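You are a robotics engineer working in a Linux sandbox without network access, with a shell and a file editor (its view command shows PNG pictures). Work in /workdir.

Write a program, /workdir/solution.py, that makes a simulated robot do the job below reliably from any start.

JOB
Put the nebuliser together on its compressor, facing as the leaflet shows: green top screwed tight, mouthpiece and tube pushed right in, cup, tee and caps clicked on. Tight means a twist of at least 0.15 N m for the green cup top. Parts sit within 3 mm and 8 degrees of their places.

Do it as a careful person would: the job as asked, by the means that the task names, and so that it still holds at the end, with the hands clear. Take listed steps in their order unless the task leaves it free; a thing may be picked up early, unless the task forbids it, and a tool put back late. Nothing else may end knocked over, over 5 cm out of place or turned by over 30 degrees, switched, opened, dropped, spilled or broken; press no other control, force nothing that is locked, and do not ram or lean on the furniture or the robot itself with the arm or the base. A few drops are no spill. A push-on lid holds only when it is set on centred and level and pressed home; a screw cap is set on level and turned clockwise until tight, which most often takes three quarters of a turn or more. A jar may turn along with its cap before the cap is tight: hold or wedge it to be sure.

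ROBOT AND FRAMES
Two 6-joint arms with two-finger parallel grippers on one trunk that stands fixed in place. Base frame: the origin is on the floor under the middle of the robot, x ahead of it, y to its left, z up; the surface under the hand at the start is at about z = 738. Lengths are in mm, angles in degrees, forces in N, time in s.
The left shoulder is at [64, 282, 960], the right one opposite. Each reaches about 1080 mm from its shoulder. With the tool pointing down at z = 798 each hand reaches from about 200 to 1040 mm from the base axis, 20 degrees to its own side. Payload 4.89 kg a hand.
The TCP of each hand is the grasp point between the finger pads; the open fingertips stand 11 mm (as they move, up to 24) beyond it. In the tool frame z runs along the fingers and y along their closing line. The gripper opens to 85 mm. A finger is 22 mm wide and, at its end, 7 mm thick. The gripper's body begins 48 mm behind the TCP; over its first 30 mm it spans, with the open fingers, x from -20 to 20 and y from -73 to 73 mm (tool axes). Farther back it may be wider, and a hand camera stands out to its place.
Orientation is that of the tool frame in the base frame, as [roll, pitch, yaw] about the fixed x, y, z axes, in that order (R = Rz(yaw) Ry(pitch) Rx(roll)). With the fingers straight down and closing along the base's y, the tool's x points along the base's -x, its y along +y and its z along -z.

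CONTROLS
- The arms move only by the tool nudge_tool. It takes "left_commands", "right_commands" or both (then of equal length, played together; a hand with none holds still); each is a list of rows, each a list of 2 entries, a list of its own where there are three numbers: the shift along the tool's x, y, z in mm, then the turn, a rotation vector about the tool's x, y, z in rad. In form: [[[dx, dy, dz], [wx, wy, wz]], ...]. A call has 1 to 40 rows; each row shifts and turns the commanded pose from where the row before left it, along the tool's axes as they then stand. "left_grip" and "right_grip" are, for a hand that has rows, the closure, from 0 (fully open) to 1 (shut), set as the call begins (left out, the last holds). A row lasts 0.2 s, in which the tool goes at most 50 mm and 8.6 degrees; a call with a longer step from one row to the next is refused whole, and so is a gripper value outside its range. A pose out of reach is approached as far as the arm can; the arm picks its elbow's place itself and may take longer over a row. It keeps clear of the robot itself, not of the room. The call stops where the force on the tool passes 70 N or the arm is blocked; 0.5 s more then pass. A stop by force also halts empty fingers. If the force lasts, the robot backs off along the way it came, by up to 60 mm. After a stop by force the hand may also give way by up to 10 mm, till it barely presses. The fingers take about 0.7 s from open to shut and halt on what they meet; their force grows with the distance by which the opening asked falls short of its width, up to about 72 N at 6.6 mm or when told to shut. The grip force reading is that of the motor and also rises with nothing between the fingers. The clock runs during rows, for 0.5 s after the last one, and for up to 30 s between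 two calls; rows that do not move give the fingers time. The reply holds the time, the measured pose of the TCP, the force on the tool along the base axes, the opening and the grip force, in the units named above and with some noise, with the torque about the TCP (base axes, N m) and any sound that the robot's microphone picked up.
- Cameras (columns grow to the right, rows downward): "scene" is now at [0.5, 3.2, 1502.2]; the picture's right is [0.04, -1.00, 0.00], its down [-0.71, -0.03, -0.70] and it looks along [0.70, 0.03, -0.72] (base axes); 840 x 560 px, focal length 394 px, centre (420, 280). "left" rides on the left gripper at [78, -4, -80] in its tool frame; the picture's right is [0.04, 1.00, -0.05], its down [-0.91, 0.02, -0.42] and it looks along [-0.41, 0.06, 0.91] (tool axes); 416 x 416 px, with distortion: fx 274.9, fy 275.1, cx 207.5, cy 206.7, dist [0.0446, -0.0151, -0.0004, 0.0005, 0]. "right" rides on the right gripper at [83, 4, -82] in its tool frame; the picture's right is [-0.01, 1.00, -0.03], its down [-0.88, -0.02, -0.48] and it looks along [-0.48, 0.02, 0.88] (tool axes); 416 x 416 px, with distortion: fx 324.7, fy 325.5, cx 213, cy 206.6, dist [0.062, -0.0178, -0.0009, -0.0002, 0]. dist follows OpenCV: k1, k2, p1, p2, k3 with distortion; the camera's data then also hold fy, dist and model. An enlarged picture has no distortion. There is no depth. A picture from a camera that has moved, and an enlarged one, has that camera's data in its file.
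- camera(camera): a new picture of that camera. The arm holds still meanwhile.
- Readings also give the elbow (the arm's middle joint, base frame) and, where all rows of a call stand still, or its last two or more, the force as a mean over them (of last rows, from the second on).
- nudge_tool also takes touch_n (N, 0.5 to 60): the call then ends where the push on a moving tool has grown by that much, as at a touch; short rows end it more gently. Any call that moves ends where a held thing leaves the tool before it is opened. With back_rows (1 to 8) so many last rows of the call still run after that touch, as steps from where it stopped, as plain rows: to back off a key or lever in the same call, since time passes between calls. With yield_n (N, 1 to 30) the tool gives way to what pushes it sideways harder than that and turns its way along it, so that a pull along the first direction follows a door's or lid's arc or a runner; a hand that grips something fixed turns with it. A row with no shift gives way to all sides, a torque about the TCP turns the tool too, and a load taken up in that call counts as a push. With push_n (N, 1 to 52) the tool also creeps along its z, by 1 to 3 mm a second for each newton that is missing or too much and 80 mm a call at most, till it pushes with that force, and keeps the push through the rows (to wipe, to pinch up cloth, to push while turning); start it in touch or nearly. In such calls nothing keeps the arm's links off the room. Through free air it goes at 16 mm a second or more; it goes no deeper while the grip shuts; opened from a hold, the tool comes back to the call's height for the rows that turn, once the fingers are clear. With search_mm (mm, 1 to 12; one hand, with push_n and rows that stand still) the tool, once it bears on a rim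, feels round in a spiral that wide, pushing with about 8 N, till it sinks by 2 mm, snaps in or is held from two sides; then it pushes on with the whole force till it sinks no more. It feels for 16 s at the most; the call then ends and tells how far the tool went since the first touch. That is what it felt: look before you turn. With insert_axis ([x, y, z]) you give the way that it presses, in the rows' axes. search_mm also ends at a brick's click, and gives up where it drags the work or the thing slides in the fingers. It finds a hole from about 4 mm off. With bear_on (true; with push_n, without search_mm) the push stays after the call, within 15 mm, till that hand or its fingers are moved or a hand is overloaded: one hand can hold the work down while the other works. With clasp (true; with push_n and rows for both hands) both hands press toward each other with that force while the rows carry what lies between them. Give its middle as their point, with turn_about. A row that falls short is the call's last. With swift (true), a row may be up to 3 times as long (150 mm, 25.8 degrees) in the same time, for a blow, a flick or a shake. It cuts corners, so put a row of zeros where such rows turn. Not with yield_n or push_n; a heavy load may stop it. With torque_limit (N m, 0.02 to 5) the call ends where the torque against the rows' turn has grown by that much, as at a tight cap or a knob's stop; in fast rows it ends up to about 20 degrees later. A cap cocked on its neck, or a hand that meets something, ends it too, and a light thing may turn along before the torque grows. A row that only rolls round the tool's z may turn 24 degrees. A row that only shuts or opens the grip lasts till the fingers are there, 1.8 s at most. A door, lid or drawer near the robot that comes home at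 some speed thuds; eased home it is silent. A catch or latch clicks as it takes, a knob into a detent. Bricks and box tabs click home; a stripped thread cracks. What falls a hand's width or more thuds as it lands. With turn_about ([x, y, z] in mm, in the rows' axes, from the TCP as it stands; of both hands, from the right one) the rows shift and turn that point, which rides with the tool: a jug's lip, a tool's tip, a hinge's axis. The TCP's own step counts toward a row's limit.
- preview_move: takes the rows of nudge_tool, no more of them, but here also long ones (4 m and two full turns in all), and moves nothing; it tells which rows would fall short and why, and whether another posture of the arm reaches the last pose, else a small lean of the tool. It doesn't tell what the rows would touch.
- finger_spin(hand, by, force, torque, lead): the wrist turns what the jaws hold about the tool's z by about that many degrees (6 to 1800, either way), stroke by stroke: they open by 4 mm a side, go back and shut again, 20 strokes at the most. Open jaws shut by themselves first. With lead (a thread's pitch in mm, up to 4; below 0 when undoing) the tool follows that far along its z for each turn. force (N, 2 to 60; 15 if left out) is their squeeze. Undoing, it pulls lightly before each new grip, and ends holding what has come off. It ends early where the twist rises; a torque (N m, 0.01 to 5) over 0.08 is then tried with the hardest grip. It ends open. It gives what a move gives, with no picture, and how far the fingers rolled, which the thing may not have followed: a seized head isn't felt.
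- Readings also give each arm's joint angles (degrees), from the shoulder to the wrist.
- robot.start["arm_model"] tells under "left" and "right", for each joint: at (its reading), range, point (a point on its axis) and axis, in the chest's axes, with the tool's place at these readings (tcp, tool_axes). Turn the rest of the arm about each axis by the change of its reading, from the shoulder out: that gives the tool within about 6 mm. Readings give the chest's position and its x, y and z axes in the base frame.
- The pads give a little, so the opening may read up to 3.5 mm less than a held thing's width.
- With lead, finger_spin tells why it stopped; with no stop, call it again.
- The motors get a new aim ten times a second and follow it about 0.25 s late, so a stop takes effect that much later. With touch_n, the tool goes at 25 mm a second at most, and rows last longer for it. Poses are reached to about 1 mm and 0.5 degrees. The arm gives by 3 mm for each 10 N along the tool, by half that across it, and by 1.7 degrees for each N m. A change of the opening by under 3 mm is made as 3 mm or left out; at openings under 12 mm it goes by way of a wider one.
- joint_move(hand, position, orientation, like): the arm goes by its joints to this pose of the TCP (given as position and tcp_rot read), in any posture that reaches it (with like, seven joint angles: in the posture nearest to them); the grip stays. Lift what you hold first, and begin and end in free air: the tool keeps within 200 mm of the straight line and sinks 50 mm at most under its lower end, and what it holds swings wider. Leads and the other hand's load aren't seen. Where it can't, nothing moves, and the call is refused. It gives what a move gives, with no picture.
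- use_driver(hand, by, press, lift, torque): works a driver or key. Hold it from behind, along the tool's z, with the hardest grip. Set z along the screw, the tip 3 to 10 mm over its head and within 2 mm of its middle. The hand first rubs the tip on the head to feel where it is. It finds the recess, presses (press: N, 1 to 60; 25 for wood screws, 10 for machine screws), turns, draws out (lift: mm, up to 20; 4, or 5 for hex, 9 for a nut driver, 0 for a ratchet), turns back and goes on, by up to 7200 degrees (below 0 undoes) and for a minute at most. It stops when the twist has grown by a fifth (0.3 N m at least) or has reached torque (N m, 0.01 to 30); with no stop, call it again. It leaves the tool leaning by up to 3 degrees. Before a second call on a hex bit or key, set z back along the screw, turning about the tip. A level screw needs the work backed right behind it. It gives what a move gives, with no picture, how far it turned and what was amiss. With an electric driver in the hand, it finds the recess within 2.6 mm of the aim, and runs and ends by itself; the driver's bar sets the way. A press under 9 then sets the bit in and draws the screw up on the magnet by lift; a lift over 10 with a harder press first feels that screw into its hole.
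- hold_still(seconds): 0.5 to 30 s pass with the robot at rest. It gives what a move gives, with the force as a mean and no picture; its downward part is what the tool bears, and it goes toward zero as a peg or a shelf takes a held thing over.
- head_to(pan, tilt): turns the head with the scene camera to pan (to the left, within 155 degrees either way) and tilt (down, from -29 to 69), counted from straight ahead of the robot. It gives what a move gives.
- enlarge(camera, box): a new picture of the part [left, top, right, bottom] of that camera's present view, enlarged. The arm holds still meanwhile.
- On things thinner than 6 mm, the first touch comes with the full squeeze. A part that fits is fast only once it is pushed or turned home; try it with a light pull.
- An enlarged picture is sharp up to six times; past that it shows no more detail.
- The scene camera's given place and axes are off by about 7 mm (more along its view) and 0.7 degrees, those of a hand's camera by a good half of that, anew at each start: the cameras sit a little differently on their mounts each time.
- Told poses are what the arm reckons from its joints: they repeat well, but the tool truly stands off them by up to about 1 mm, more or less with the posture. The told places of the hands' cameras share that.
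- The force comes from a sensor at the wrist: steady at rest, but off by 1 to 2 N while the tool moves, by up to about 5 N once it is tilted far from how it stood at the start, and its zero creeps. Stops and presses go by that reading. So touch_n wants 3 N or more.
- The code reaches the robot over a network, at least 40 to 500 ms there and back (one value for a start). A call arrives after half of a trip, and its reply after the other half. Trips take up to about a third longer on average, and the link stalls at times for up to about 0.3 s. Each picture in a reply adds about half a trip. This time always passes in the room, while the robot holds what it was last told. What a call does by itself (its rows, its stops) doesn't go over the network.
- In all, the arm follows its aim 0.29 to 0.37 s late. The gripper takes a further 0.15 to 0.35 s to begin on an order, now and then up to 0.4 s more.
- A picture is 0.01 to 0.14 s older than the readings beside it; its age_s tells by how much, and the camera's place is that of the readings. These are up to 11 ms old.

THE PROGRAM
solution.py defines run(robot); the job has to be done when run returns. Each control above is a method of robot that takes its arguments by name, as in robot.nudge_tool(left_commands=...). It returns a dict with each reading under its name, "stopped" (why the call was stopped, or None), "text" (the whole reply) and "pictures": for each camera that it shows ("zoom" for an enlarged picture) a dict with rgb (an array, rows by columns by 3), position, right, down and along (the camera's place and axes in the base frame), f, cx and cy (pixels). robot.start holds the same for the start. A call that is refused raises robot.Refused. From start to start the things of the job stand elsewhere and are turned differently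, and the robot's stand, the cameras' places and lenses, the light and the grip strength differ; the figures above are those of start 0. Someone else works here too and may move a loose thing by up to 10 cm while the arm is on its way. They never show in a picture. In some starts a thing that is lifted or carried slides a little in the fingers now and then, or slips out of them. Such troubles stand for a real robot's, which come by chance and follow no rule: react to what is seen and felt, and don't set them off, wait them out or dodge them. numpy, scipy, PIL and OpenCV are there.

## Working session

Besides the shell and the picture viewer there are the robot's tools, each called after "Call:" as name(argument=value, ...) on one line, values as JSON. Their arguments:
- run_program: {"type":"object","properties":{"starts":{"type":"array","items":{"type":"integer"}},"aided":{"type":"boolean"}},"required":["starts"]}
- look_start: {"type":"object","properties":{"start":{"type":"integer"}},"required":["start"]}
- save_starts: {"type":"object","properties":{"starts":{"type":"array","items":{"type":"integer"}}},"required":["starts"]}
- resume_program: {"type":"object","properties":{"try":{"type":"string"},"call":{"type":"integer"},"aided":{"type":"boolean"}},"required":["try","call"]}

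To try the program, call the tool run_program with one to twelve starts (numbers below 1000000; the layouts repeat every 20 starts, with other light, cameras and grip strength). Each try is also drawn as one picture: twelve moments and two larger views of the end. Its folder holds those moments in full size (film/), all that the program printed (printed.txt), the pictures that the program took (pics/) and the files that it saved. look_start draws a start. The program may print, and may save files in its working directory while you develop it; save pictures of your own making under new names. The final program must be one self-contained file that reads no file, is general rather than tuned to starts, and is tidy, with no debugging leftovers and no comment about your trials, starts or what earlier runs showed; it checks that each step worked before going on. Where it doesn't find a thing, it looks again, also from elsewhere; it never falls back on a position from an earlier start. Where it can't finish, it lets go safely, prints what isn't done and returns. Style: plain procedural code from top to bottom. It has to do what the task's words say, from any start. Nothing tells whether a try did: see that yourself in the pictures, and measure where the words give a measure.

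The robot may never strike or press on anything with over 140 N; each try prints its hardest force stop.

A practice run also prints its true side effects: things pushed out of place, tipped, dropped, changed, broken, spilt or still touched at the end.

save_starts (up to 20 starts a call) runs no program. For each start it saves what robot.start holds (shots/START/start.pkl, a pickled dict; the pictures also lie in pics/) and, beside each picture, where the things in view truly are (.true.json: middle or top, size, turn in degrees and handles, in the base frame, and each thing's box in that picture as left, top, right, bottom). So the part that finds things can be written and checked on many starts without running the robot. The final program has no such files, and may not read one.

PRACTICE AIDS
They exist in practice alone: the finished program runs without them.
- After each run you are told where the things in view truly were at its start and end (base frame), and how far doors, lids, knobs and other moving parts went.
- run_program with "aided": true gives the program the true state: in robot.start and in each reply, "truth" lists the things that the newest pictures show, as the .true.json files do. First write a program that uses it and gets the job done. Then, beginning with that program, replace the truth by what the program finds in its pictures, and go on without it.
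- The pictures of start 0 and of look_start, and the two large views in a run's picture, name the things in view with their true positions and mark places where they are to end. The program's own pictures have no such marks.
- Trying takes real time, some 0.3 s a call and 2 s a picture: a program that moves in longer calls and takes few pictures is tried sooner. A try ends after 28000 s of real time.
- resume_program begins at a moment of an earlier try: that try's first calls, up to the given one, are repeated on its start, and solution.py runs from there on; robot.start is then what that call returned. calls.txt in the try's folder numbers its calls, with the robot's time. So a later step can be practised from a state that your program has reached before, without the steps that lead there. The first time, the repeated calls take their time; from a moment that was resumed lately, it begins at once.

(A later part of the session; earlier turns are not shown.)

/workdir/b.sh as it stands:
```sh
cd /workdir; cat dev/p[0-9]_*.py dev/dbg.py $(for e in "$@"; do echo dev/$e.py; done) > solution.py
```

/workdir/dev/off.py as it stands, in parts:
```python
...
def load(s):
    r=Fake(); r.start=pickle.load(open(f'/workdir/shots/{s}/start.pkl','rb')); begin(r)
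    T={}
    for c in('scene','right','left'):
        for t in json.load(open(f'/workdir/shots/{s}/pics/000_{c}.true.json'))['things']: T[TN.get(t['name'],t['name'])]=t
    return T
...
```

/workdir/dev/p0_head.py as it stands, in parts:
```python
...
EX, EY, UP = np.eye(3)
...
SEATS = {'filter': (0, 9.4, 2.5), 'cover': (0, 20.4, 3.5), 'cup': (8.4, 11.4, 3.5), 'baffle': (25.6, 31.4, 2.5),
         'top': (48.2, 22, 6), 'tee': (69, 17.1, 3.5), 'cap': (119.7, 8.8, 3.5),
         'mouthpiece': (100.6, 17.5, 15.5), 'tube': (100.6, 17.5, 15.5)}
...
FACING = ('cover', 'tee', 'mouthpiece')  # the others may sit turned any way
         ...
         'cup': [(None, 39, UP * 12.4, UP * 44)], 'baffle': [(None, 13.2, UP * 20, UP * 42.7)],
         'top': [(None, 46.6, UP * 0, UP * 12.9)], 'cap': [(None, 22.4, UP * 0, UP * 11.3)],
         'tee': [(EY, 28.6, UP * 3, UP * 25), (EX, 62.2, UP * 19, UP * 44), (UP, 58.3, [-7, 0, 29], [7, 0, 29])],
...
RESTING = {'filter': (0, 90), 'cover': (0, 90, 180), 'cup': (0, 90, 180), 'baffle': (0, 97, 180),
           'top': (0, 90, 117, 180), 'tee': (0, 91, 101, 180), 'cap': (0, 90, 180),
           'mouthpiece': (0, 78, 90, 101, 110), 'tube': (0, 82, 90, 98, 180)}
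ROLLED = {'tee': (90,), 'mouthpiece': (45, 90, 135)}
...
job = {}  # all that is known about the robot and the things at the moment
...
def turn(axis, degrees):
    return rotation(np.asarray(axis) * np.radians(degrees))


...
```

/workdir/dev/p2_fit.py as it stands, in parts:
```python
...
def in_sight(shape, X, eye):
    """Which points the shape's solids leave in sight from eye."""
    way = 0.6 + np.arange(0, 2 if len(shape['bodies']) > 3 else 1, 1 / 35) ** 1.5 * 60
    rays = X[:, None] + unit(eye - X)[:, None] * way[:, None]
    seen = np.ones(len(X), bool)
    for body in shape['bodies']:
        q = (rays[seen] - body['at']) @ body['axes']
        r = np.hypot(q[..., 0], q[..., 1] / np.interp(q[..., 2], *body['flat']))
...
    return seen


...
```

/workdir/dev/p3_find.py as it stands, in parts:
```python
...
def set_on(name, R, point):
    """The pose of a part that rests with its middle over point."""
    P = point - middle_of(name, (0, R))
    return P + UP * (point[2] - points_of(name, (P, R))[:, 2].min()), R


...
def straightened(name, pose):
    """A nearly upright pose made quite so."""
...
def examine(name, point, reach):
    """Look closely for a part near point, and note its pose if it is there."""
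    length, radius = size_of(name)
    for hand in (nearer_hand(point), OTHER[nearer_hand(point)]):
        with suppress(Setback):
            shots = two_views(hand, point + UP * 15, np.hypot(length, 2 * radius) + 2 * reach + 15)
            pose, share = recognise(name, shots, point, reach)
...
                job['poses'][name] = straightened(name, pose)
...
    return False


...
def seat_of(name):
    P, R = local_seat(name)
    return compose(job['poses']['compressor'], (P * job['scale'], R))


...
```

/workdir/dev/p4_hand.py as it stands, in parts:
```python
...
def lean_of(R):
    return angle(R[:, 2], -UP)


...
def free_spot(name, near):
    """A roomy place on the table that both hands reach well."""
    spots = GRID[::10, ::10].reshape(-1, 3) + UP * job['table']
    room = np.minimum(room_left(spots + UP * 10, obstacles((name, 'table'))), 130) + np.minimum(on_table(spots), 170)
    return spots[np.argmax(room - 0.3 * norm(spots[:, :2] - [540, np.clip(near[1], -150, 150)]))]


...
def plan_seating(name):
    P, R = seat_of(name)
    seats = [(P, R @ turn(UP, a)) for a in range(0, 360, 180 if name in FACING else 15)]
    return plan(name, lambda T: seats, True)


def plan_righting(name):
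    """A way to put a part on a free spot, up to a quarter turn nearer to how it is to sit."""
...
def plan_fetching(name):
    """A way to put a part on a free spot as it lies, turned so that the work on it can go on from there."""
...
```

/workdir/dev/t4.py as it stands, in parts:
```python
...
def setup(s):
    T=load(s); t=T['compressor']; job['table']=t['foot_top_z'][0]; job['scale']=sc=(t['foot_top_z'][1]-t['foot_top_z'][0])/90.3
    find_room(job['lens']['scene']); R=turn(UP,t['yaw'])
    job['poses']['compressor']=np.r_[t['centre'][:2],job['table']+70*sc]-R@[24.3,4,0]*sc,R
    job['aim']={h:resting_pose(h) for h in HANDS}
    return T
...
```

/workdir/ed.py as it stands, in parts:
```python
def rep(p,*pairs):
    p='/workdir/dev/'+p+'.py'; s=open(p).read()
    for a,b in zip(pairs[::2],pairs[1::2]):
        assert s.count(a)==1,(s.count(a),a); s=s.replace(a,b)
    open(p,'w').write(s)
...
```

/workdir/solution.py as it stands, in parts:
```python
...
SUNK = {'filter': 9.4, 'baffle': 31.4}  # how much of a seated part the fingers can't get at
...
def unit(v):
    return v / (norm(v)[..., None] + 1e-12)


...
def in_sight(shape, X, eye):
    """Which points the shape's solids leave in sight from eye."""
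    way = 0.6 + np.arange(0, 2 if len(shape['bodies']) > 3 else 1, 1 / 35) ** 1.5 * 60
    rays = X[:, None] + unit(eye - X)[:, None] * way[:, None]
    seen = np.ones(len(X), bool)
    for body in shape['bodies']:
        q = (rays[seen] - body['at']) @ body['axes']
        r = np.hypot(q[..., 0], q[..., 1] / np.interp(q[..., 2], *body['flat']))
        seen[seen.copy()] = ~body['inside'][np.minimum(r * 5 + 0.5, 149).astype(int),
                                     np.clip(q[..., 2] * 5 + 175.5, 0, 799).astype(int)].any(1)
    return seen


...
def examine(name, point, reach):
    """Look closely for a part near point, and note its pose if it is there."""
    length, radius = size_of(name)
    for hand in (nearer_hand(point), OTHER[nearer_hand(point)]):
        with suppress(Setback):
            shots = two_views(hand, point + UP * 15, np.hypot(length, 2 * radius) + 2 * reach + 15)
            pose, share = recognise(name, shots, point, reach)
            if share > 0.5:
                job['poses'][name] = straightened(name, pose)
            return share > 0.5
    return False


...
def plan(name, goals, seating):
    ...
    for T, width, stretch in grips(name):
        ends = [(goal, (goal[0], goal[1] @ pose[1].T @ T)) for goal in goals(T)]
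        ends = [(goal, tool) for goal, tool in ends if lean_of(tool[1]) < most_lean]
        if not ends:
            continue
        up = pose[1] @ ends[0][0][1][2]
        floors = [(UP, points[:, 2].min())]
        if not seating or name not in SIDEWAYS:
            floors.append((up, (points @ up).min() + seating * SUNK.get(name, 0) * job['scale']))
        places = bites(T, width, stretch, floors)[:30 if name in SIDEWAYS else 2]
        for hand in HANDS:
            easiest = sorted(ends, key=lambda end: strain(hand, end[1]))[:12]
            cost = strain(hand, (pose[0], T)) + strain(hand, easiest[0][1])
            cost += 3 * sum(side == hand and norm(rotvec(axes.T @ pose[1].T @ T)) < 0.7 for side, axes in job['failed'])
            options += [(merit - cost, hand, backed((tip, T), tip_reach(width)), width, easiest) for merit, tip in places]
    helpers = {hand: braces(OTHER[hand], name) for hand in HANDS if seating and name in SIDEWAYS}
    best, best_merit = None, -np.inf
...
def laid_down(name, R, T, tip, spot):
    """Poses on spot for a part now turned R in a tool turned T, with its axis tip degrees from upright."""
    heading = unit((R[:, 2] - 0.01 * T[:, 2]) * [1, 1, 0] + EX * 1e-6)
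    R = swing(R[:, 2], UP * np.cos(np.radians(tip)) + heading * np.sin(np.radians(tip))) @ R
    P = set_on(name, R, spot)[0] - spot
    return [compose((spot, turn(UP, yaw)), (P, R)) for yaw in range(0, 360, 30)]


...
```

```bash
cd /workdir && cat dev/dbg.py dev/off.py dev/t4.py dev/t10.py ed.py lg.sh
```

```text
# ---- development only
import sys, pickle, time as _time
np.set_printoptions(precision=2,suppress=True,linewidth=170)
TN={'felt filter':'filter','blue jet baffle':'baffle','filter cover':'cover','orange valve cap':'cap','nebuliser cup':'cup','green cup top':'top','white tee piece':'tee','mouthpiece':'mouthpiece','ribbed tube':'tube','nebuliser compressor':'compressor'}
STD=('stops so far','left_','right_','time_s','chest','head pan','left joints','right joints')
def extra(r): return ' | '.join(l for l in r['text'].split('\n') if not l.startswith(STD))
def rep(tag,hand,r):
    print(tag,reading(hand,'position'),'F',reading(hand,'wrist_force'),'T',reading(hand,'wrist_torque'),'gap',reading(hand,'finger_gap'),reading(hand,'finger_force'),'::',extra(r))
def dump(fn):
    pickle.dump({k:v for k,v in job.items() if k not in('robot','shapes')},open(fn,'wb'))

_send=send
def send(hand,poses,**o):
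    r=_send(hand,poses,**o)
    d=tool_pose(hand)[0]-poses[-1][0]
    if not o and norm(d)>4 and len(poses)>3 and sys._getframe(1).f_code.co_name=='travel': print('OFF',hand,len(poses),d,np.degrees(rotvec(tool_pose(hand)[1]@poses[-1][1].T)),r[hand+'_joint angles'],extra(r))
    return r
def resume(robot,fn):
    import sys; sys.stdout=open('log.txt','w',buffering=1)
    job.update(pickle.load(open(fn,'rb'))); job['robot']=robot
    job['shapes'] = {name: make_shape(name) for name in [*SECTIONS, 'compressor']}; job['shapes']['built']=make_shape('compressor',job['done'])
    call('hold_still',seconds=.5); job['aim']={h:tool_pose(h) for h in HANDS}

SAVED=[]
def slim(s): return {k:(np.clip(v,0,255).astype('u1') if k=='rgb' else v) for k,v in s.items() if k!='log'}
def fat(s): return dict(s,log=cv2.GaussianBlur(np.log(s['rgb'].astype(np.float32) + 20), (0, 0), 1.0))
def tilt_yaw(R): return round(angle(R[:,2],UP)),round(np.degrees(np.arctan2(R[1,0],R[0,0])))
def wrap(fn,after):
    f=globals()[fn]
    def g(*a,**k):
        t=_time.process_time(); r=f(*a,**k)
        try: after(r,_time.process_time()-t,*a,**k)
        except Exception as e: print('DBG',fn,repr(e))
        return r
    globals()[fn]=g
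def _rec(r,t,name,shots,point,reach):
    print('   rec',name,shots[0]['camera'],len(shots),point.round(),'->',middle_of(name,r[0]).round(1),tilt_yaw(r[0][1]),'%.2f col %.2f %.1fs'%(r[1],colour_share(name,r[0],shots),t))
    if len(shots)>1: SAVED.append(('rec',name,[slim(s) for s in shots],point,reach,r))
wrap('recognise',_rec)
wrap('overview',lambda r,t:SAVED.append(('scene',slim(r))))
wrap('wide_view',lambda r,t,p:SAVED.append(('wide',slim(r))))
def _cal(r,t,shots,sp): print('cal %.2f %.1fs'%(r,t),'%.4f'%job['scale'],job['poses']['compressor'][0],*[job['camera error'][h]*[1,1,1,57,57,57] for h in HANDS]); SAVED.append(('cal',[slim(s) for s in shots]))
wrap('calibrate',_cal)

def _sv(tag,shots): SAVED.append((tag,job['readings']['time_s'],[slim(s) for s in shots]))
def _rel(name,pose):
    P,R=compose(inverse(seat_of(name)),pose); return '%s ax %s yaw %.1f'%(P.round(1),np.degrees(R[:2,2]).round(1),(np.degrees(np.arctan2(R[1,0],R[0,0]))+90)%180-90)
def _fit(r,t,name,pose,shots,*a,**k):
    import sys; f=sys._getframe(2); who=f.f_code.co_name
    if who[0]=='<' and f.f_back: who=f.f_back.f_code.co_name
    if who in('recognise','<module>'): return
    h=shots[0]['camera']; A=tool_pose(h)[1] if name in SEATS and h!='scene' else np.eye(3)
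    print('   fit',who,name,'d',((r[0][0]-pose[0])@A).round(1),np.degrees(rotvec(r[0][1]@pose[1].T)@A).round(1),'%.2f'%r[1],_rel(name,r[0]) if who=='inspect' else '')
    SAVED.append(('fit',who,name,pose,r,[slim(s) for s in shots],job['readings']['time_s'],list(job['done']),job['poses']['compressor'],A))
wrap('fit',_fit)
NC=[0]; TR={}
def truths():
    if 'compressor' not in TR: return ''
    c=TR['compressor']
    return 'comp %s %s '%(c['centre'],c.get('yaw'))+' '.join('%s:%s'%(n,(TR[n].get('yaw',0)-c.get('yaw',0))%360) for n in job['done'] if n in TR and n in('cover','cup','top','tee','mouthpiece'))
def _call(r,t,c,**k):
    NC[0]+=1
    for x in r.get('truth') or []: TR[TN.get(x['name'],x['name'])]=x
    if c=='nudge_tool' and extra(r).strip(): print('   !',NC[0],extra(r)[:200])
wrap('call',_call)
def _plan(r,t,name,goals,seating):
    if sys._getframe(3).f_code.co_name=='plan_fetching' and sys._getframe(2).f_code.co_name!='plan_fetching': return
    if not r: return print('  plan',name,seating,'none %.1fs'%t)
    h,g,wd,goal=r; ih=compose(inverse(job['poses'][name]),backed(g,-tip_reach(wd)))
    print('  plan',NC[0],name,'seat' if seating else 'transfer',h,'lean %.0f>%.0f'%(lean_of(g[1]),lean_of(goal[1]@ih[1])),'tip',ih[0].round(1),'room %.1f'%room_for(h,name,g,wd+10))
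wrap('plan',_plan)
wrap('close_on',lambda r,t,h,n,g,w,*a:print('  grip',n,'%.1f'%(reading(h,'finger_gap')-w),reading(h,'finger_force')))
wrap('advance',lambda r,t,h,g,way,most,b:print('  adv',NC[0],most,'short %.1f F %.1f aside %.1f'%(r,-felt(h)@way,norm(np.cross(felt(h),way)))))
wrap('roll',lambda r,t,h,d,s,**k:print('    roll',d,'T %.2f z %.1f'%(twist(h),tool_pose(h)[0][2]-way_home(h)[0][0][2]),felt(h).round(1)))
wrap('brace',lambda r,t,h,p:print('  brace',h,tool_pose(h)[1][:,2]@job['poses']['compressor'][1],felt(h)))
wrap('hold_against',lambda r,t:[print('      push',((seat_of(n)[0]-compose(tool_pose(OTHER[h]),ih)[0])@seat_of(n)[1]).round(1),(felt(OTHER[h])@seat_of(n)[1]).round(),'brace',((tool_pose(h)[0]-p)@seat_of(n)[1]).round(1),(felt(h)@seat_of(n)[1]).round()) for h,p in job['bracing'].items() for n,ih in [job['held'][OTHER[h]]]])
wrap('put_on',lambda r,t,n,f:(print('DONE',n,NC[0],job['readings']['time_s'],truths()),dump(f'job_{n}.pkl')))
_run=run
def run(robot):
    import sys; sys.stdout=open('log.txt','w',buffering=1)
    try: _run(robot)
    finally:
        job['saved']=SAVED; dump('job.pkl')
        sys.__stdout__.write(''.join(l for l in open('log.txt') if l.split(':')[0] in SEATS or l.startswith(('Not','The','last'))))
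import pickle,json,time,sys
sys.path.insert(0,'/workdir')
from mont import mont
for f in 'p0_head p1_arm p2_fit p3_find p4_hand p5_run dbg'.split(): exec(compile(open(f'/workdir/dev/{f}.py').read(),f,'exec'))
class Fake: pass
def load(s):
    r=Fake(); r.start=pickle.load(open(f'/workdir/shots/{s}/start.pkl','rb')); begin(r)
    T={}
    for c in('scene','right','left'):
        for t in json.load(open(f'/workdir/shots/{s}/pics/000_{c}.true.json'))['things']: T[TN.get(t['name'],t['name'])]=t
    return T
def yaw_of(R): return np.degrees(np.arctan2(R[1,0],R[0,0]))
exec(open('/workdir/dev/off.py').read())
j=pickle.load(open('runs/016_start0/job.pkl','rb')); P,R=j['poses']['compressor']; print(yaw_of(R),R.T@(np.array([735,-4,804])-P)/j['scale'])
def setup(s):
    T=load(s); t=T['compressor']; job['table']=t['foot_top_z'][0]; job['scale']=sc=(t['foot_top_z'][1]-t['foot_top_z'][0])/90.3
    find_room(job['lens']['scene']); R=turn(UP,t['yaw'])
    job['poses']['compressor']=np.r_[t['centre'][:2],job['table']+70*sc]-R@[24.3,4,0]*sc,R
    job['aim']={h:resting_pose(h) for h in HANDS}
    return T
if __name__=='__main__':
  for s in range(20):
    setup(s)
    for n in list(SEATS)[:7]: job['poses'][n]=seat_of(n); job['done'].append(n)
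    o=[]
    for n in SIDEWAYS:
        job['poses'][n]=set_on(n,turn(UP,40)@turn(EX,101 if n!='tube' else 90),free_spot(n,np.zeros(3)))
        sys.stdout=open('/dev/null','w'); t=time.time(); w=plan_seating(n); sys.stdout=sys.__stdout__
        o+=[n,[len(braces(h,n)) for h in HANDS]]
        if w:
            h,g,wd,goal=w; tool=compose(goal,compose(inverse(job['poses'][n]),g)); ih=compose(inverse(job['poses'][n]),backed(g,-tip_reach(wd)))
            gaps=[ball_gap(b,arm_balls(h,tool,wd+10)) for _,b in braces(OTHER[h],n)]
            o+=[h,'lean %.0f cam %.1f z %.0f'%(lean_of(tool[1]),tool[1][:,0]@goal[1][:,2],ih[0][2]),sum(np.array(gaps)>35),round(max(gaps)),'%.1fs'%(time.time()-t)]
        job['poses'][n]=seat_of(n); job['done'].append(n)
    print(s,round(yaw_of(job['poses']['compressor'][1])),*o)
src=open('/tmp/t4.py').read().split("if __name__")[0]; exec(src)
exec(open('/tmp/t8.py').read().split("if __name__")[0].split('\n',1)[1])
def travel(hand,goal):
    if not route(hand,goal): raise Setback('no way '+hand+sys._getframe(1).f_code.co_name)
    job['aim'][hand]=goal
close_up=lambda *a:None
def set_gap(h,g): job['readings'][h+'_finger_gap']=g
_tp=tool_pose; tool_pose=lambda h:job['aim'][h] if 'aim' in job else _tp(h)
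def close_on(h,n,g,w): job['aim'][h]=g
def trial(n):
    job['aim']={h:resting_pose(h) for h in HANDS}; job['held']=dict.fromkeys(HANDS)
    sys.stdout=open('/dev/null','w'); w=plan_seating(n); sys.stdout=sys.__stdout__
    if not w: return '-'
    h,g,wd,goal=w; k=OTHER[h]; job['held'][h]=n,compose(inverse(g),job['poses'].pop(n)); job['aim'][h]=shifted(g,UP*40); set_gap(h,wd); set_gap(k,40)
    t=tool_for(h,goal); o=goal[1][:,2]
    try:
        travel(h,shifted(t,o*34+UP*60)); look_from(k,on_compressor(0,0,60),220,0,10,220); eye=compose(job['aim'][k],job['mount'][k])[0]-on_compressor(0,0,60)
        travel(h,shifted(t,o*34)); job['aim'][h]=shifted(t,o*22)
        sys.stdout=open('/dev/null','w'); job['tare']={x:(0,0) for x in HANDS}
        try: brace(k,n)
        finally: sys.stdout=sys.__stdout__
        job['aim'][h]=t; gap=ball_gap(arm_balls(h,t,40),arm_balls(k,job['aim'][k],38))
        job['held'][h]=None; job['poses'][n]=goal
        for x in HANDS: job['aim'][x]=backed(job['aim'][x],50)
        gap2=ball_gap(whole_arm(h),whole_arm(k))
        a=dict(job['aim']); rest(h); rest(k); job['aim']=a; rest(k); rest(h)
        return '%s%d/%d(%d,%d)'%(h[0],gap,gap2,norm(eye),angle(eye,UP))
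    except Setback as e: return '['+str(e)+']'
if __name__=='__main__':
  for s in [int(a) for a in sys.argv[1:]]:
    setup(s)
    for n in list(SEATS)[:7]: job['poses'][n]=seat_of(n); job['done'].append(n)
    for n in SIDEWAYS:
        o=[]; t=time.time()
        for yaw in range(0,360,60):
            job['poses'][n]=set_on(n,turn(UP,yaw+10)@turn(EX,101 if n!='tube' else 90),free_spot(n,np.zeros(3)))
            o.append(trial(n))
        print(s,round(yaw_of(job['poses']['compressor'][1])),n[0],*o,'%.0fs'%(time.time()-t),flush=True)
        job['poses'][n]=seat_of(n); job['done'].append(n)
def rep(p,*pairs):
    p='/workdir/dev/'+p+'.py'; s=open(p).read()
    for a,b in zip(pairs[::2],pairs[1::2]):
        assert s.count(a)==1,(s.count(a),a); s=s.replace(a,b)
    open(p,'w').write(s)
def fn(p,name,new):
    import re
    p='/workdir/dev/'+p+'.py'; s=open(p).read(); a=s.index('\ndef '+name+'(')+1
    m=re.search(r'\n\n\n(?=\S|$)',s[a:]); b=a+m.end() if m else len(s)
    open(p,'w').write(s[:a]+(new.strip('\n')+'\n\n\n' if new else '')+s[b:])
# lg.sh run start from-part [to-part]
f=runs/$1_start$2/log.txt
sed -n "/${3:+DONE }${3:-.}/,/DONE ${4:-zzz}/p" $f | grep -v -E '   rec|has_slid|      push|fit take|   roll' | cut -c1-170 | awk '/follow_comp/{n++; if($NF>b){b=$NF;l=$0}; if(n==3){print l;n=0;b=0};next}{print}'
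```

```bash
cd /workdir && python - <<'E'
from ed import *
rep('p3_find',"""            if share > 0.5:
                job['poses'][name] = straightened(name, pose)
            return share > 0.5""","""            if share > 0.57:
                job['poses'][name] = straightened(name, pose)
            return share > 0.57""")
rep('p2_fit',"""        seen[seen.copy()] = ~body['inside'][np.minimum(r * 5 + 0.5, 149).astype(int),
                                     np.clip(q[..., 2] * 5 + 175.5, 0, 799).astype(int)].any(1)
""","""        rows, columns = np.minimum(r * 5 + 0.5, 149).astype(int), np.clip(q[..., 2] * 5 + 175.5, 0, 799).astype(int)
        seen[seen.copy()] = ~body['inside'][rows, columns].any(1)
""")
E
ls /tmp/t4.py /tmp/t8.py /tmp/t10.py
cat > /tmp/t11.py <<'E'
src=open('/tmp/t4.py').read().split("if __name__")[0]; exec(src)
import io,contextlib
def chain(n):
    o=[]
    for i in range(5):
        with contextlib.redirect_stdout(io.StringIO()):
            try:
                w=plan_seating(n); k='S'
                if not w: w=plan_righting(n); k='R'
                if not w: w=plan_fetching(n); k='F'
            except Setback as e: return ''.join(o)+'!'
        o.append(k)
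        if k=='S': return ''.join(o)
        job['poses'][n]=w[3]
    return ''.join(o)+'!!'
s=int(sys.argv[1]); setup(s)
for n in SEATS:
    spot=free_spot(n,np.zeros(3))
    for tip,roll in [(t,0) for t in RESTING[n]]+[(90,r) for r in ROLLED.get(n,())+((67,) if n=='mouthpiece' else ())]:
        o=[];t=time.time()
        for yaw in range(10,360,60) if tip%180 or n in FACING else [0]:
            job['poses'][n]=set_on(n,turn(UP,yaw)@turn(EX,tip)@turn(UP,roll),spot)
            o.append(chain(n))
        print(s,n,tip,roll,*o,'%.0fs'%(time.time()-t),flush=True)
    job['poses'][n]=seat_of(n); job['done'].append(n)
E
cp /tmp/t11.py dev/; nproc; for s in 19 3; do (timeout 560 python /tmp/t11.py $s > /tmp/t11_$s.txt 2>&1 &) ; done; sleep 240; cat /tmp/t11_19.txt /tmp/t11_3.txt
```

```text
/tmp/t10.py
/tmp/t4.py
/tmp/t8.py
2
-108.95416005670565 [24.32  3.87  0.01]
19 filter 0 0 S 1s
19 filter 90 0 RS RS FRS RS RS RS 10s
19 cover 0 0 S S S S S S 1s
19 cover 90 0 RS RS RS RS RS RS 2s
19 cover 180 0 RRS RRS RRS RRS RRS RRS 6s
19 cup 0 0 S 1s
19 cup 90 0 RS RS RS RS RS RS 6s
19 cup 180 0 RRS 2s
19 baffle 0 0 S 1s
19 baffle 97 0 RS RS FRS RS RS RS 10s
19 baffle 180 0 RRS 2s
19 top 0 0 S 0s
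19 top 90 0 RS RS RS RS RS RS 3s
19 top 117 0 RRS RRS RRS RRS RRS RRS 6s
19 top 180 0 RRS 1s
19 tee 0 0 S S S S S S 0s
19 tee 91 0 RS RS FRS RS RS RS 2s
19 tee 101 0 RS RS FRS RS RS RS 2s
19 tee 180 0 RRS RRS RRS RRS RRS RRS 1s
19 tee 90 90 RS RS RS RS RS RS 1s
19 cap 0 0 S 1s
19 cap 90 0 ! ! ! ! ! ! 20s
19 cap 180 0 R! 4s
19 mouthpiece 0 0 RS RS RS RS RS RS 8s
19 mouthpiece 78 0 S S S S S S 2s
19 mouthpiece 90 0 S S S S S S 2s
19 mouthpiece 101 0 S S S S S S 3s
19 mouthpiece 110 0 S S S S S S 4s
19 mouthpiece 90 45 RRS RRS RRS RRS RRS RRS 11s
19 mouthpiece 90 90 RRS RRS RRS RRS RRS RRS 11s
19 mouthpiece 90 135 RRS RRS RRS RRS RRS RRS 12s
19 mouthpiece 90 67 RRS RRS RRS RRS RRS RRS 11s
19 tube 0 0 ! 6s
19 tube 82 0 S S S S S S 2s
19 tube 90 0 S S S S S S 2s
19 tube 98 0 S S S S S S 2s
19 tube 180 0 RS 1s
-108.95416005670565 [24.32  3.87  0.01]
3 filter 0 0 S 1s
3 filter 90 0 RS RS RS RS RS RS 6s
3 cover 0 0 S S S S S S 1s
3 cover 90 0 RS RS RS RS RS RS 2s
3 cover 180 0 RRS RRS RRS RRS RRS RRS 6s
3 cup 0 0 S 1s
3 cup 90 0 RS RS RS RS RS RS 6s
3 cup 180 0 RRS 2s
3 baffle 0 0 S 1s
3 baffle 97 0 RS RS RS RS RS RS 6s
3 baffle 180 0 RRS 2s
3 top 0 0 S 0s
3 top 90 0 RS RS RS RS RS RS 4s
3 top 117 0 RRS RRS RRS RRS RRS RRS 6s
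3 top 180 0 RRS 1s
3 tee 0 0 S S S S S S 0s
3 tee 91 0 RS RS RS RS RS RS 1s
3 tee 101 0 RS FRS FRS RS RS RS 3s
3 tee 180 0 RRS RRS RRS RRS RRS RRS 1s
3 tee 90 90 RS RS RS RS RS RS 1s
3 cap 0 0 S 1s
3 cap 90 0 RS RS FRS RS RS RS 10s
3 cap 180 0 RRS 2s
3 mouthpiece 0 0 RS RS RS RS RS RS 6s
3 mouthpiece 78 0 S S S S S S 2s
3 mouthpiece 90 0 S S S S S S 1s
3 mouthpiece 101 0 S S S S S S 2s
3 mouthpiece 110 0 S S S S S S 3s
3 mouthpiece 90 45 RRS RRS RS RS RS RRS 7s
3 mouthpiece 90 90 RRS RRS RRS RRS RRS RRS 8s
3 mouthpiece 90 135 RS RS RRS RRS RRS RS 8s
3 mouthpiece 90 67 RRS RRS RRS RRS RRS RRS 8s
3 tube 0 0 ! 6s
3 tube 82 0 S S S S S S 2s
3 tube 90 0 S S S S S S 2s
3 tube 98 0 S S S S S S 2s
3 tube 180 0 RS 2s
```

```bash
cd /workdir && python - <<'E'
from ed import *
rep('p4_hand',"""(points @ up).min() + seating * SUNK.get(name, 0) * job['scale']))""","""(points @ up).min() + (SUNK.get(name, 0) * job['scale'] if seating else -1.5)))""",
"""unit((R[:, 2] - 0.01 * T[:, 2]) * [1, 1, 0] + EX * 1e-6)""","""unit((R[:, 2] + 0.01 * R[2, 2] * T[:, 2]) * [1, 1, 0] + EX * 1e-6)""")
E
sed -i "s/^    for tip,roll in \[(t,0) for t in RESTING\[n\]\]/    for tip,roll in [] if n not in sys.argv[2:] else [(t,0) for t in RESTING[n]]/" /tmp/t11.py
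for s in 19 0; do (timeout 200 python /tmp/t11.py $s cap tube filter > /tmp/t11_$s.txt 2>&1 &) ; done; sleep 60; cat /tmp/t11_19.txt /tmp/t11_0.txt; sh b.sh; python -c "import ast;ast.parse(open('solution.py').read())"
```

```text
-108.95416005670565 [24.32  3.87  0.01]
19 filter 0 0 S 1s
19 filter 90 0 RS RS FRS RS RS RS 10s
19 cap 0 0 S 1s
19 cap 90 0 RS RS FRS RS RS RS 10s
19 cap 180 0 RFRS 5s
19 tube 0 0 RS 1s
19 tube 82 0 S S S S S S 2s
19 tube 90 0 S S S S S S 2s
19 tube 98 0 S S S S S S 2s
19 tube 180 0 RS 1s
-108.95416005670565 [24.32  3.87  0.01]
0 filter 0 0 S 1s
0 filter 90 0 RS FRS RS RS RS RS 10s
0 cap 0 0 S 1s
0 cap 90 0 ! ! ! ! ! ! 20s
0 cap 180 0 R! 4s
0 tube 0 0 RS 1s
0 tube 82 0 S S S S S S 2s
0 tube 90 0 S S S S S S 2s
0 tube 98 0 S S S S S S 2s
0 tube 180 0 RS 2s
```

```bash
cd /workdir && cat > /tmp/t12.py <<'E'
src=open('/tmp/t4.py').read().split("if __name__")[0]; exec(src)
setup(0); n='cap'; print(job['scale'])
spot=free_spot(n,np.zeros(3)); job['poses'][n]=pose=set_on(n,turn(UP,10)@turn(EX,90),spot)
_b=bites
def bites(T,w,st,fl):
    r=_b(T,w,st,fl)
    if abs(T[2,1])<0.05: print(round(lean_of(T)),[(round(m,1),(t-spot).round(1)) for m,t in r[:2]])
    return r
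_r=room_for
c=[0]
def room_for(*a):
    r=_r(*a); c[0]+=1
    if c[0]<12: print('room',r)
    return r
plan_righting(n)
E
python /tmp/t12.py
```

```text
-108.95416005670565 [24.32  3.87  0.01]
0.9523809523809524
36 []
44 []
52 []
60 []
36 []
44 []
52 []
60 []
  plan cap False none 0.1s
```

```bash
cd /workdir && python - <<'E'
from ed import *
rep('p0_head',"""'top': [(None, 46.6, UP * 0, UP * 12.9)], 'cap': [(None, 22.4, UP * 0, UP * 11.3)],""","""'top': [(None, 46.6, UP * 0, UP * 12.9)], 'cap': [(None, 22.4, UP * 0, UP * 12.6)],""")
E
python /tmp/t11.py 0 cap; (timeout 300 python /tmp/t10.py 11 19 > /tmp/a.txt &); timeout 300 python /tmp/t10.py 8 9; cat /tmp/a.txt; sh b.sh
```

```text
-108.95416005670565 [24.32  3.87  0.01]
0 cap 0 0 S 1s
0 cap 90 0 RS FRS RS RS RS RS 9s
0 cap 180 0 RRS 2s
-108.95416005670565 [24.32  3.87  0.01]
8 -106 m l44/95(219,53) l44/95(219,53) l53/90(219,53) l53/90(219,53) l53/90(219,53) l53/90(219,53) 3s
8 -106 t r43/73(219,47) r43/73(219,47) r49/98(219,57) r42/72(219,47) r43/72(219,47) r43/73(219,47) 4s
9 -23 m l45/80(220,58) l45/80(220,58) l45/80(220,58) l45/80(220,58) l45/80(220,58) l45/80(220,58) 2s
9 -23 t l50/99(220,58) l50/99(220,58) r44/93(279,36) r50/99(279,36) r44/73(219,46) r57/94(219,46) 4s
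-108.95416005670565 [24.32  3.87  0.01]
11 -7 m r49/87(220,54) r49/87(220,54) r49/87(220,54) r49/87(220,54) r49/87(220,54) r49/87(220,54) 3s
11 -7 t r48/97(220,54) r48/97(220,54) r48/97(220,54) r48/97(220,54) r42/72(220,44) r61/98(220,44) 3s
19 -98 m l46/97(219,53) l46/97(219,53) l55/93(219,53) l55/93(219,53) l55/93(219,53) l55/93(219,53) 4s
```

Call:
run_program(starts=[139,108,109,121])

```text
start 139: the program ran to its end; ended at 1334 s after 938 calls; force stops 1, the hardest at 91 N; side effects: none; picture: runs/023_start139/film.png
truly, at the start (base frame, mm): nebuliser compressor middle [640.0, 49.0, 780.0], turned -98.0 degrees; felt filter middle [826.0, 23.0, 744.0], turned -115.0 degrees; blue jet baffle middle [498.0, 135.0, 757.0], turned -167.0 degrees; mouthpiece middle [634.0, -257.0, 747.0], turned -113.0 degrees; ribbed tube middle [793.0, -68.0, 747.0], turned 26.0 degrees; filter cover middle [900.0, -216.0, 746.0], turned 170.0 degrees; nebuliser cup middle [774.0, 278.0, 754.0], turned -124.0 degrees; green cup top middle [606.0, 345.0, 753.0], turned -139.0 degrees; white tee piece middle [817.0, 206.0, 749.0], turned 8.0 degrees; orange valve cap middle [675.0, 391.0, 740.0], turned 152.0 degrees; drying rack middle [730.0, -247.0, 742.0], turned -106.0 degrees
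truly, at the end (base frame, mm): nebuliser compressor middle [642.0, 60.0, 780.0], turned -100.0 degrees; blue jet baffle middle [641.0, 84.0, 853.0], turned 170.0 degrees; mouthpiece middle [649.0, 131.0, 906.0], turned -99.0 degrees; ribbed tube middle [630.0, 12.0, 907.0], turned -99.0 degrees; filter cover middle [666.0, -6.0, 817.0], turned -99.0 degrees; nebuliser cup middle [642.0, 85.0, 838.0], turned -174.0 degrees; green cup top middle [642.0, 85.0, 872.0], turned -27.0 degrees; white tee piece middle [642.0, 85.0, 904.0], turned 81.0 degrees; orange valve cap middle [642.0, 85.0, 931.0], turned 113.0 degrees
tee: the tee slid in the fingers
The nebuliser is put together.

start 108: the program ran to its end; ended at 1301 s after 927 calls; force stops 0; side effects: none; picture: runs/023_start108/film.png
truly, at the start (base frame, mm): nebuliser compressor middle [613.0, 60.0, 776.0], turned -106.0 degrees; felt filter middle [722.0, -304.0, 742.0], turned 88.0 degrees; blue jet baffle middle [415.0, 234.0, 754.0], turned 174.0 degrees; mouthpiece middle [518.0, -302.0, 744.0], turned 38.0 degrees; ribbed tube middle [790.0, -225.0, 745.0], turned 84.0 degrees; filter cover middle [455.0, -192.0, 744.0], turned -128.0 degrees; nebuliser cup middle [447.0, 173.0, 751.0], turned 8.0 degrees; green cup top middle [762.0, 103.0, 750.0], turned -3.0 degrees; white tee piece middle [551.0, 244.0, 746.0], turned 81.0 degrees; orange valve cap middle [781.0, 345.0, 738.0], turned 77.0 degrees; drying rack middle [679.0, -197.0, 740.0], turned -92.0 degrees
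truly, at the end (base frame, mm): nebuliser compressor middle [609.0, 60.0, 776.0], turned -106.0 degrees; mouthpiece middle [625.0, 128.0, 898.0], turned -107.0 degrees; ribbed tube middle [592.0, 17.0, 897.0], turned -107.0 degrees; filter cover middle [625.0, -5.0, 812.0], turned -107.0 degrees; nebuliser cup middle [612.0, 84.0, 832.0], turned 129.0 degrees; green cup top middle [612.0, 84.0, 864.0], turned -83.0 degrees; white tee piece middle [612.0, 84.0, 895.0], turned 73.0 degrees; orange valve cap middle [612.0, 84.0, 921.0], turned 47.0 degrees
cup: the cup is not where it was
The nebuliser is put together.

start 109: the program ran to its end; ended at 1468 s after 1056 calls; force stops 0; side effects: none; picture: runs/023_start109/film.png
truly, at the start (base frame, mm): nebuliser compressor middle [690.0, 18.0, 785.0], turned -23.0 degrees; felt filter middle [903.0, -115.0, 751.0], turned 179.0 degrees; blue jet baffle middle [800.0, 219.0, 763.0], turned 82.0 degrees; mouthpiece middle [629.0, -194.0, 754.0], turned 54.0 degrees; ribbed tube middle [774.0, -306.0, 758.0], turned -8.0 degrees; filter cover middle [553.0, 113.0, 753.0], turned -172.0 degrees; nebuliser cup middle [585.0, 278.0, 760.0], turned -175.0 degrees; green cup top middle [813.0, -151.0, 760.0], turned 110.0 degrees; white tee piece middle [687.0, 158.0, 755.0], turned 171.0 degrees; orange valve cap middle [656.0, 271.0, 748.0], turned -73.0 degrees; drying rack middle [700.0, -256.0, 750.0], turned -46.0 degrees
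truly, at the end (base frame, mm): nebuliser compressor middle [689.0, 18.0, 785.0], turned -23.0 degrees; blue jet baffle middle [667.0, 23.0, 854.0], turned 62.0 degrees; mouthpiece middle [629.0, -194.0, 754.0], turned 54.0 degrees; ribbed tube middle [774.0, -306.0, 758.0], turned -8.0 degrees; filter cover middle [755.0, 26.0, 820.0], turned 158.0 degrees; nebuliser cup middle [666.0, 23.0, 840.0], turned 149.0 degrees; green cup top middle [666.0, 23.0, 873.0], turned 36.0 degrees; white tee piece middle [666.0, 23.0, 903.0], turned 157.0 degrees; orange valve cap middle [656.0, 271.0, 748.0], turned -73.0 degrees
cap: the cap is not found
cap: the cap is not found
cap: the cap is not found
cap: the cap is not found
cap: the cap is not found
cap: the cap is not found
cap: the cap is not found
cap: the cap is not found
Not done: cap, mouthpiece, tube, last check of the top

start 121: the program ran to its end; ended at 1054 s after 820 calls; force stops 0; side effects: none; picture: runs/023_start121/film.png
truly, at the start (base frame, mm): nebuliser compressor middle [636.0, -14.0, 795.0], turned -98.0 degrees; felt filter middle [474.0, -253.0, 760.0], turned 64.0 degrees; blue jet baffle middle [434.0, 100.0, 772.0], turned -17.0 degrees; mouthpiece middle [485.0, -132.0, 762.0], turned 138.0 degrees; ribbed tube middle [591.0, -374.0, 763.0], turned -34.0 degrees; filter cover middle [638.0, -148.0, 762.0], turned 89.0 degrees; nebuliser cup middle [752.0, 131.0, 769.0], turned 1.0 degrees; green cup top middle [439.0, 295.0, 769.0], turned -26.0 degrees; white tee piece middle [648.0, 196.0, 779.0], turned -62.0 degrees; orange valve cap middle [561.0, 225.0, 756.0], turned 163.0 degrees; drying rack middle [689.0, -263.0, 758.0], turned 102.0 degrees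; cactus middle [929.0, -450.0, 830.0], turned -91.0 degrees
truly, at the end (base frame, mm): nebuliser compressor middle [634.0, -13.0, 795.0], turned -102.0 degrees; blue jet baffle middle [635.0, 11.0, 866.0], turned -12.0 degrees; mouthpiece middle [644.0, 57.0, 919.0], turned -102.0 degrees; ribbed tube middle [621.0, -59.0, 919.0], turned -102.0 degrees; filter cover middle [655.0, -79.0, 831.0], turned 77.0 degrees; nebuliser cup middle [635.0, 11.0, 852.0], turned -171.0 degrees; green cup top middle [635.0, 11.0, 885.0], turned 78.0 degrees; white tee piece middle [635.0, 11.0, 917.0], turned -101.0 degrees; orange valve cap middle [635.0, 11.0, 943.0], turned 135.0 degrees
The nebuliser is put together.
```

```bash
cd /workdir && grep -n "rec cap" runs/023_start109/log.txt | head -14; echo; grep -n -B14 -A12 -i "force" runs/023_start139/log.txt | cut -c1-220 | head -70; echo; sh lg.sh 023 121 tube; sed -n '/DONE tube/,$p' runs/023_start1{21,08,39}/log.txt | grep -E "roll|grip" | head -0; for s in 121 108 139; do sed -n '/DONE tube/,$p' runs/023_start$s/log.txt | grep -E "roll|grip"; done
```

```text
5:   rec cap scene 1 [ 912. -116.  742.] -> [ 915.9 -115.4  753.1] (90, -23) 0.29 col 0.14 0.1s
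6:   rec cap scene 1 [670. 276. 742.] -> [665.6 274.4 748.4] (0, 0) 0.07 col 0.02 0.1s
7:   rec cap right 2 [ 916. -115.  742.] -> [ 902.8 -114.6  751.7] (80, -97) 0.26 col 0.13 0.1s
60:   rec cap left 1 [654. 278. 742.] -> [656.2 272.1 748.4] (0, 0) 0.23 col 0.08 0.0s
61:   rec cap left 1 [662. 258. 742.] -> [656.2 272.1 748.4] (0, 0) 0.23 col 0.08 0.0s
62:   rec cap left 1 [666. 268. 742.] -> [654.6 270.3 753.1] (90, -4) 0.36 col 0.15 0.0s
63:   rec cap left 2 [655. 270. 742.] -> [656.3 270.8 748.1] (4, -1) 0.05 col 0.02 0.1s
64:   rec cap left 1 [662. 266. 742.] -> [657.  270.2 748.4] (0, 0) 0.18 col 0.06 0.0s
65:   rec cap left 1 [642. 274. 742.] -> [657.1 270.2 748.4] (0, 0) 0.18 col 0.06 0.0s
66:   rec cap left 2 [694.  25. 809.] -> [756.7  25.9 810.3] (172, 0) 0.03 col 0.01 0.5s
225:   rec cap scene 1 [670. 278. 742.] -> [665.6 274.5 748.4] (0, 0) 0.04 col 0.01 0.1s
228:   rec cap left 1 [652. 278. 742.] -> [655.9 272.1 748.4] (0, 0) 0.28 col 0.10 0.1s
229:   rec cap left 1 [666. 262. 742.] -> [655.9 272.1 748.4] (0, 0) 0.28 col 0.10 0.0s
230:   rec cap left 2 [656. 272. 742.] -> [656.2 270.8 748.1] (4, -1) 0.05 col 0.02 0.2s

263-   fit take mouthpiece d [-0.1 -2.2  0.1] [ 1.8 -0.1 -1.1] 0.77 
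264-   fit has_slid mouthpiece d [-0.8 -0.1  0.4] [ 1.5 -1.   2.2] 0.58 
265-   fit has_slid mouthpiece d [-0.8  0.5  0. ] [-0.3  0.   1.8] 0.77 
266-   fit has_slid mouthpiece d [-2.1  0.2  2.7] [-0.7  0.5  0.4] 0.74 
267-  adv 697 2.5 short -0.9 F 2.7 aside 0.9
268-   rec mouthpiece right 2 [ 540. -160.  735.] -> [ 538.8 -160.9  768.1] (0, 61) 0.75 col 0.45 1.4s
269-  plan mouthpiece True none 0.2s
270-  plan 707 mouthpiece transfer right lean 44>57 tip [-0.  -4.6 24.2] room 8.0
271-   fit take mouthpiece d [ 0.8 -0.1 -0.8] [-5.3 -0.  -5.5] 0.77 
272-  grip mouthpiece -0.2 49.8
273-   fit take mouthpiece d [ 0.1 -0.1 -0.1] [-6.1  0.  -6.3] 0.58 
274-   fit has_slid mouthpiece d [-0.3 -0.3  0.6] [ 0.2 -0.5 -0.2] 0.57 
275-   fit has_slid mouthpiece d [ 0.  -0.4  0.1] [-0.9 -0.  -0.5] 0.60 
276-   fit has_slid mouthpiece d [-0.8 -0.3  1.8] [-0.   0.4  0. ] 0.68 
277:   ! 724 stopped in row 2 (right hand): the force on the tool passed its limit at 91 N (the readings are from after the stop); the commanded pose is now the measured one
278-  adv 729 2.5 short 2.2 F 2.9 aside 3.2
279-   rec mouthpiece right 2 [ 540. -160.  735.] -> [ 540.9 -161.4  746.8] (101, 121) 0.79 col 0.88 1.2s
280-  plan 740 mouthpiece seat left lean 0>11 tip [ 0.  -7.4 39.4] room 8.0
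281-   fit take mouthpiece d [ 0.3 -0.   0. ] [ 0.  0. -0.] 0.80 
282-  grip mouthpiece 1.0 57.1
283-   fit take mouthpiece d [ 0.2 -0.3  0.8] [-0.3  1.2  0.8] 0.78 
284-   fit has_slid mouthpiece d [-0.4  0.1  0.1] [-0.2 -2.  -0.2] 0.71 
285-   fit has_slid mouthpiece d [ 0.2  0.1 -0.3] [-0.1 -0.8 -0.1] 0.75 
286-   fit has_slid mouthpiece d [ 2.   0.2 -7.2] [ 0.1 -5.5 -0.3] 0.58 
287-   fit follow_compressor compressor d [ 0.1  1.1 -0. ] [0.  0.  0.4] 0.30 
288-   fit follow_compressor compressor d [4.3 9.  0. ] [ 0.   0.  -0.3] 0.70 
289-   fit follow_compressor compressor d [4.3 9.  0. ] [ 0.   0.  -0.3] 0.70 

DONE tube 802 1020.6 
   fit follow_compressor compressor d [-0.2 -0.2  0. ] [-0.   0.  -0.2] 0.70 
  grip tee -0.4 76.6
DBG roll TypeError('cannot unpack non-iterable NoneType object')
DBG roll TypeError('cannot unpack non-iterable NoneType object')
OFF right 11 [-4.8   3.3  -0.03] [ 0.2 -0.  -0.9] [-7.2, -23.1, 0.0, 104.1, 81.0, 89.8, -6.3] 
The nebuliser is put together.
  grip tee -0.4 76.6
DBG roll TypeError('cannot unpack non-iterable NoneType object')
DBG roll TypeError('cannot unpack non-iterable NoneType object')
  grip tee -0.3 59.6
DBG roll TypeError('cannot unpack non-iterable NoneType object')
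DBG roll TypeError('cannot unpack non-iterable NoneType object')
DBG roll TypeError('cannot unpack non-iterable NoneType object')
  grip tee 0.1 51.9
DBG roll TypeError('cannot unpack non-iterable NoneType object')
DBG roll TypeError('cannot unpack non-iterable NoneType object')
DBG roll TypeError('cannot unpack non-iterable NoneType object')
```

```bash
cd /workdir && cat dev/v1.py; sed -n '718,730p' runs/023_start139/calls.txt | cut -c1-330; cat > /tmp/v5.py <<'E'
exec(open('/workdir/dev/v1.py').read())
j=pickle.load(open('runs/023_start109/job.pkl','rb'))
ims=[]
for e in j['saved']:
    if e[0]=='rec' and e[1]=='cap':
        ims+=[s['rgb'] for s in e[2]]
    if len(ims)>=4: break
j=pickle.load(open('runs/023_start139/job.pkl','rb'))
k=[e for e in j['saved'] if e[0]=='fit' and e[2]=='mouthpiece']
seen=set()
for e in k:
    if e[6] in seen: continue
    seen.add(e[6]); ims.append(e[5][0]['rgb'])
ims=ims[:12]
cv2.imwrite('/tmp/a.png',np.vstack([np.hstack(ims[i:i+4]) for i in (0,4,8)])[...,::-1])
E
python /tmp/v5.py
```

```text
exec(open('/workdir/dev/off.py').read())
def draw(name,pose,shot,col=(255,0,0),im=None,k=1):
    im=cv2.resize(shot['rgb'].astype('u1'),None,fx=k,fy=k) if im is None else im
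    X,a,o,s,w=edge_terms(name,pose,shot,0.5)
    for p,ww in zip(project(shot,X),w):
        if ww>0: cv2.circle(im,tuple(np.round((p+.5)*k-.5).astype(int)),0,col,-1)
    return im
def ctx(e):
    job['done']=e[7]; job['poses']['compressor']=e[8]; job['shapes']['compressor']=job['shapes']['built']=make_shape('compressor',job['done'])
def get(run,s):
    load(s%20); job.update(pickle.load(open(f'/workdir/runs/{run:03d}_start{s}/job.pkl','rb'))); return job['saved']
718 1029.7 s nudge_tool
719 1029.8 s enlarge
720 1031.7 s nudge_tool
721 1036.3 s nudge_tool
722 1037.3 s nudge_tool
723 1037.5 s enlarge
724 1039.1 s nudge_tool
725 1040.5 s nudge_tool
726 1041.4 s nudge_tool
727 1042.4 s nudge_tool
728 1044.1 s nudge_tool
729 1045.0 s nudge_tool
730 1046.2 s nudge_tool
```

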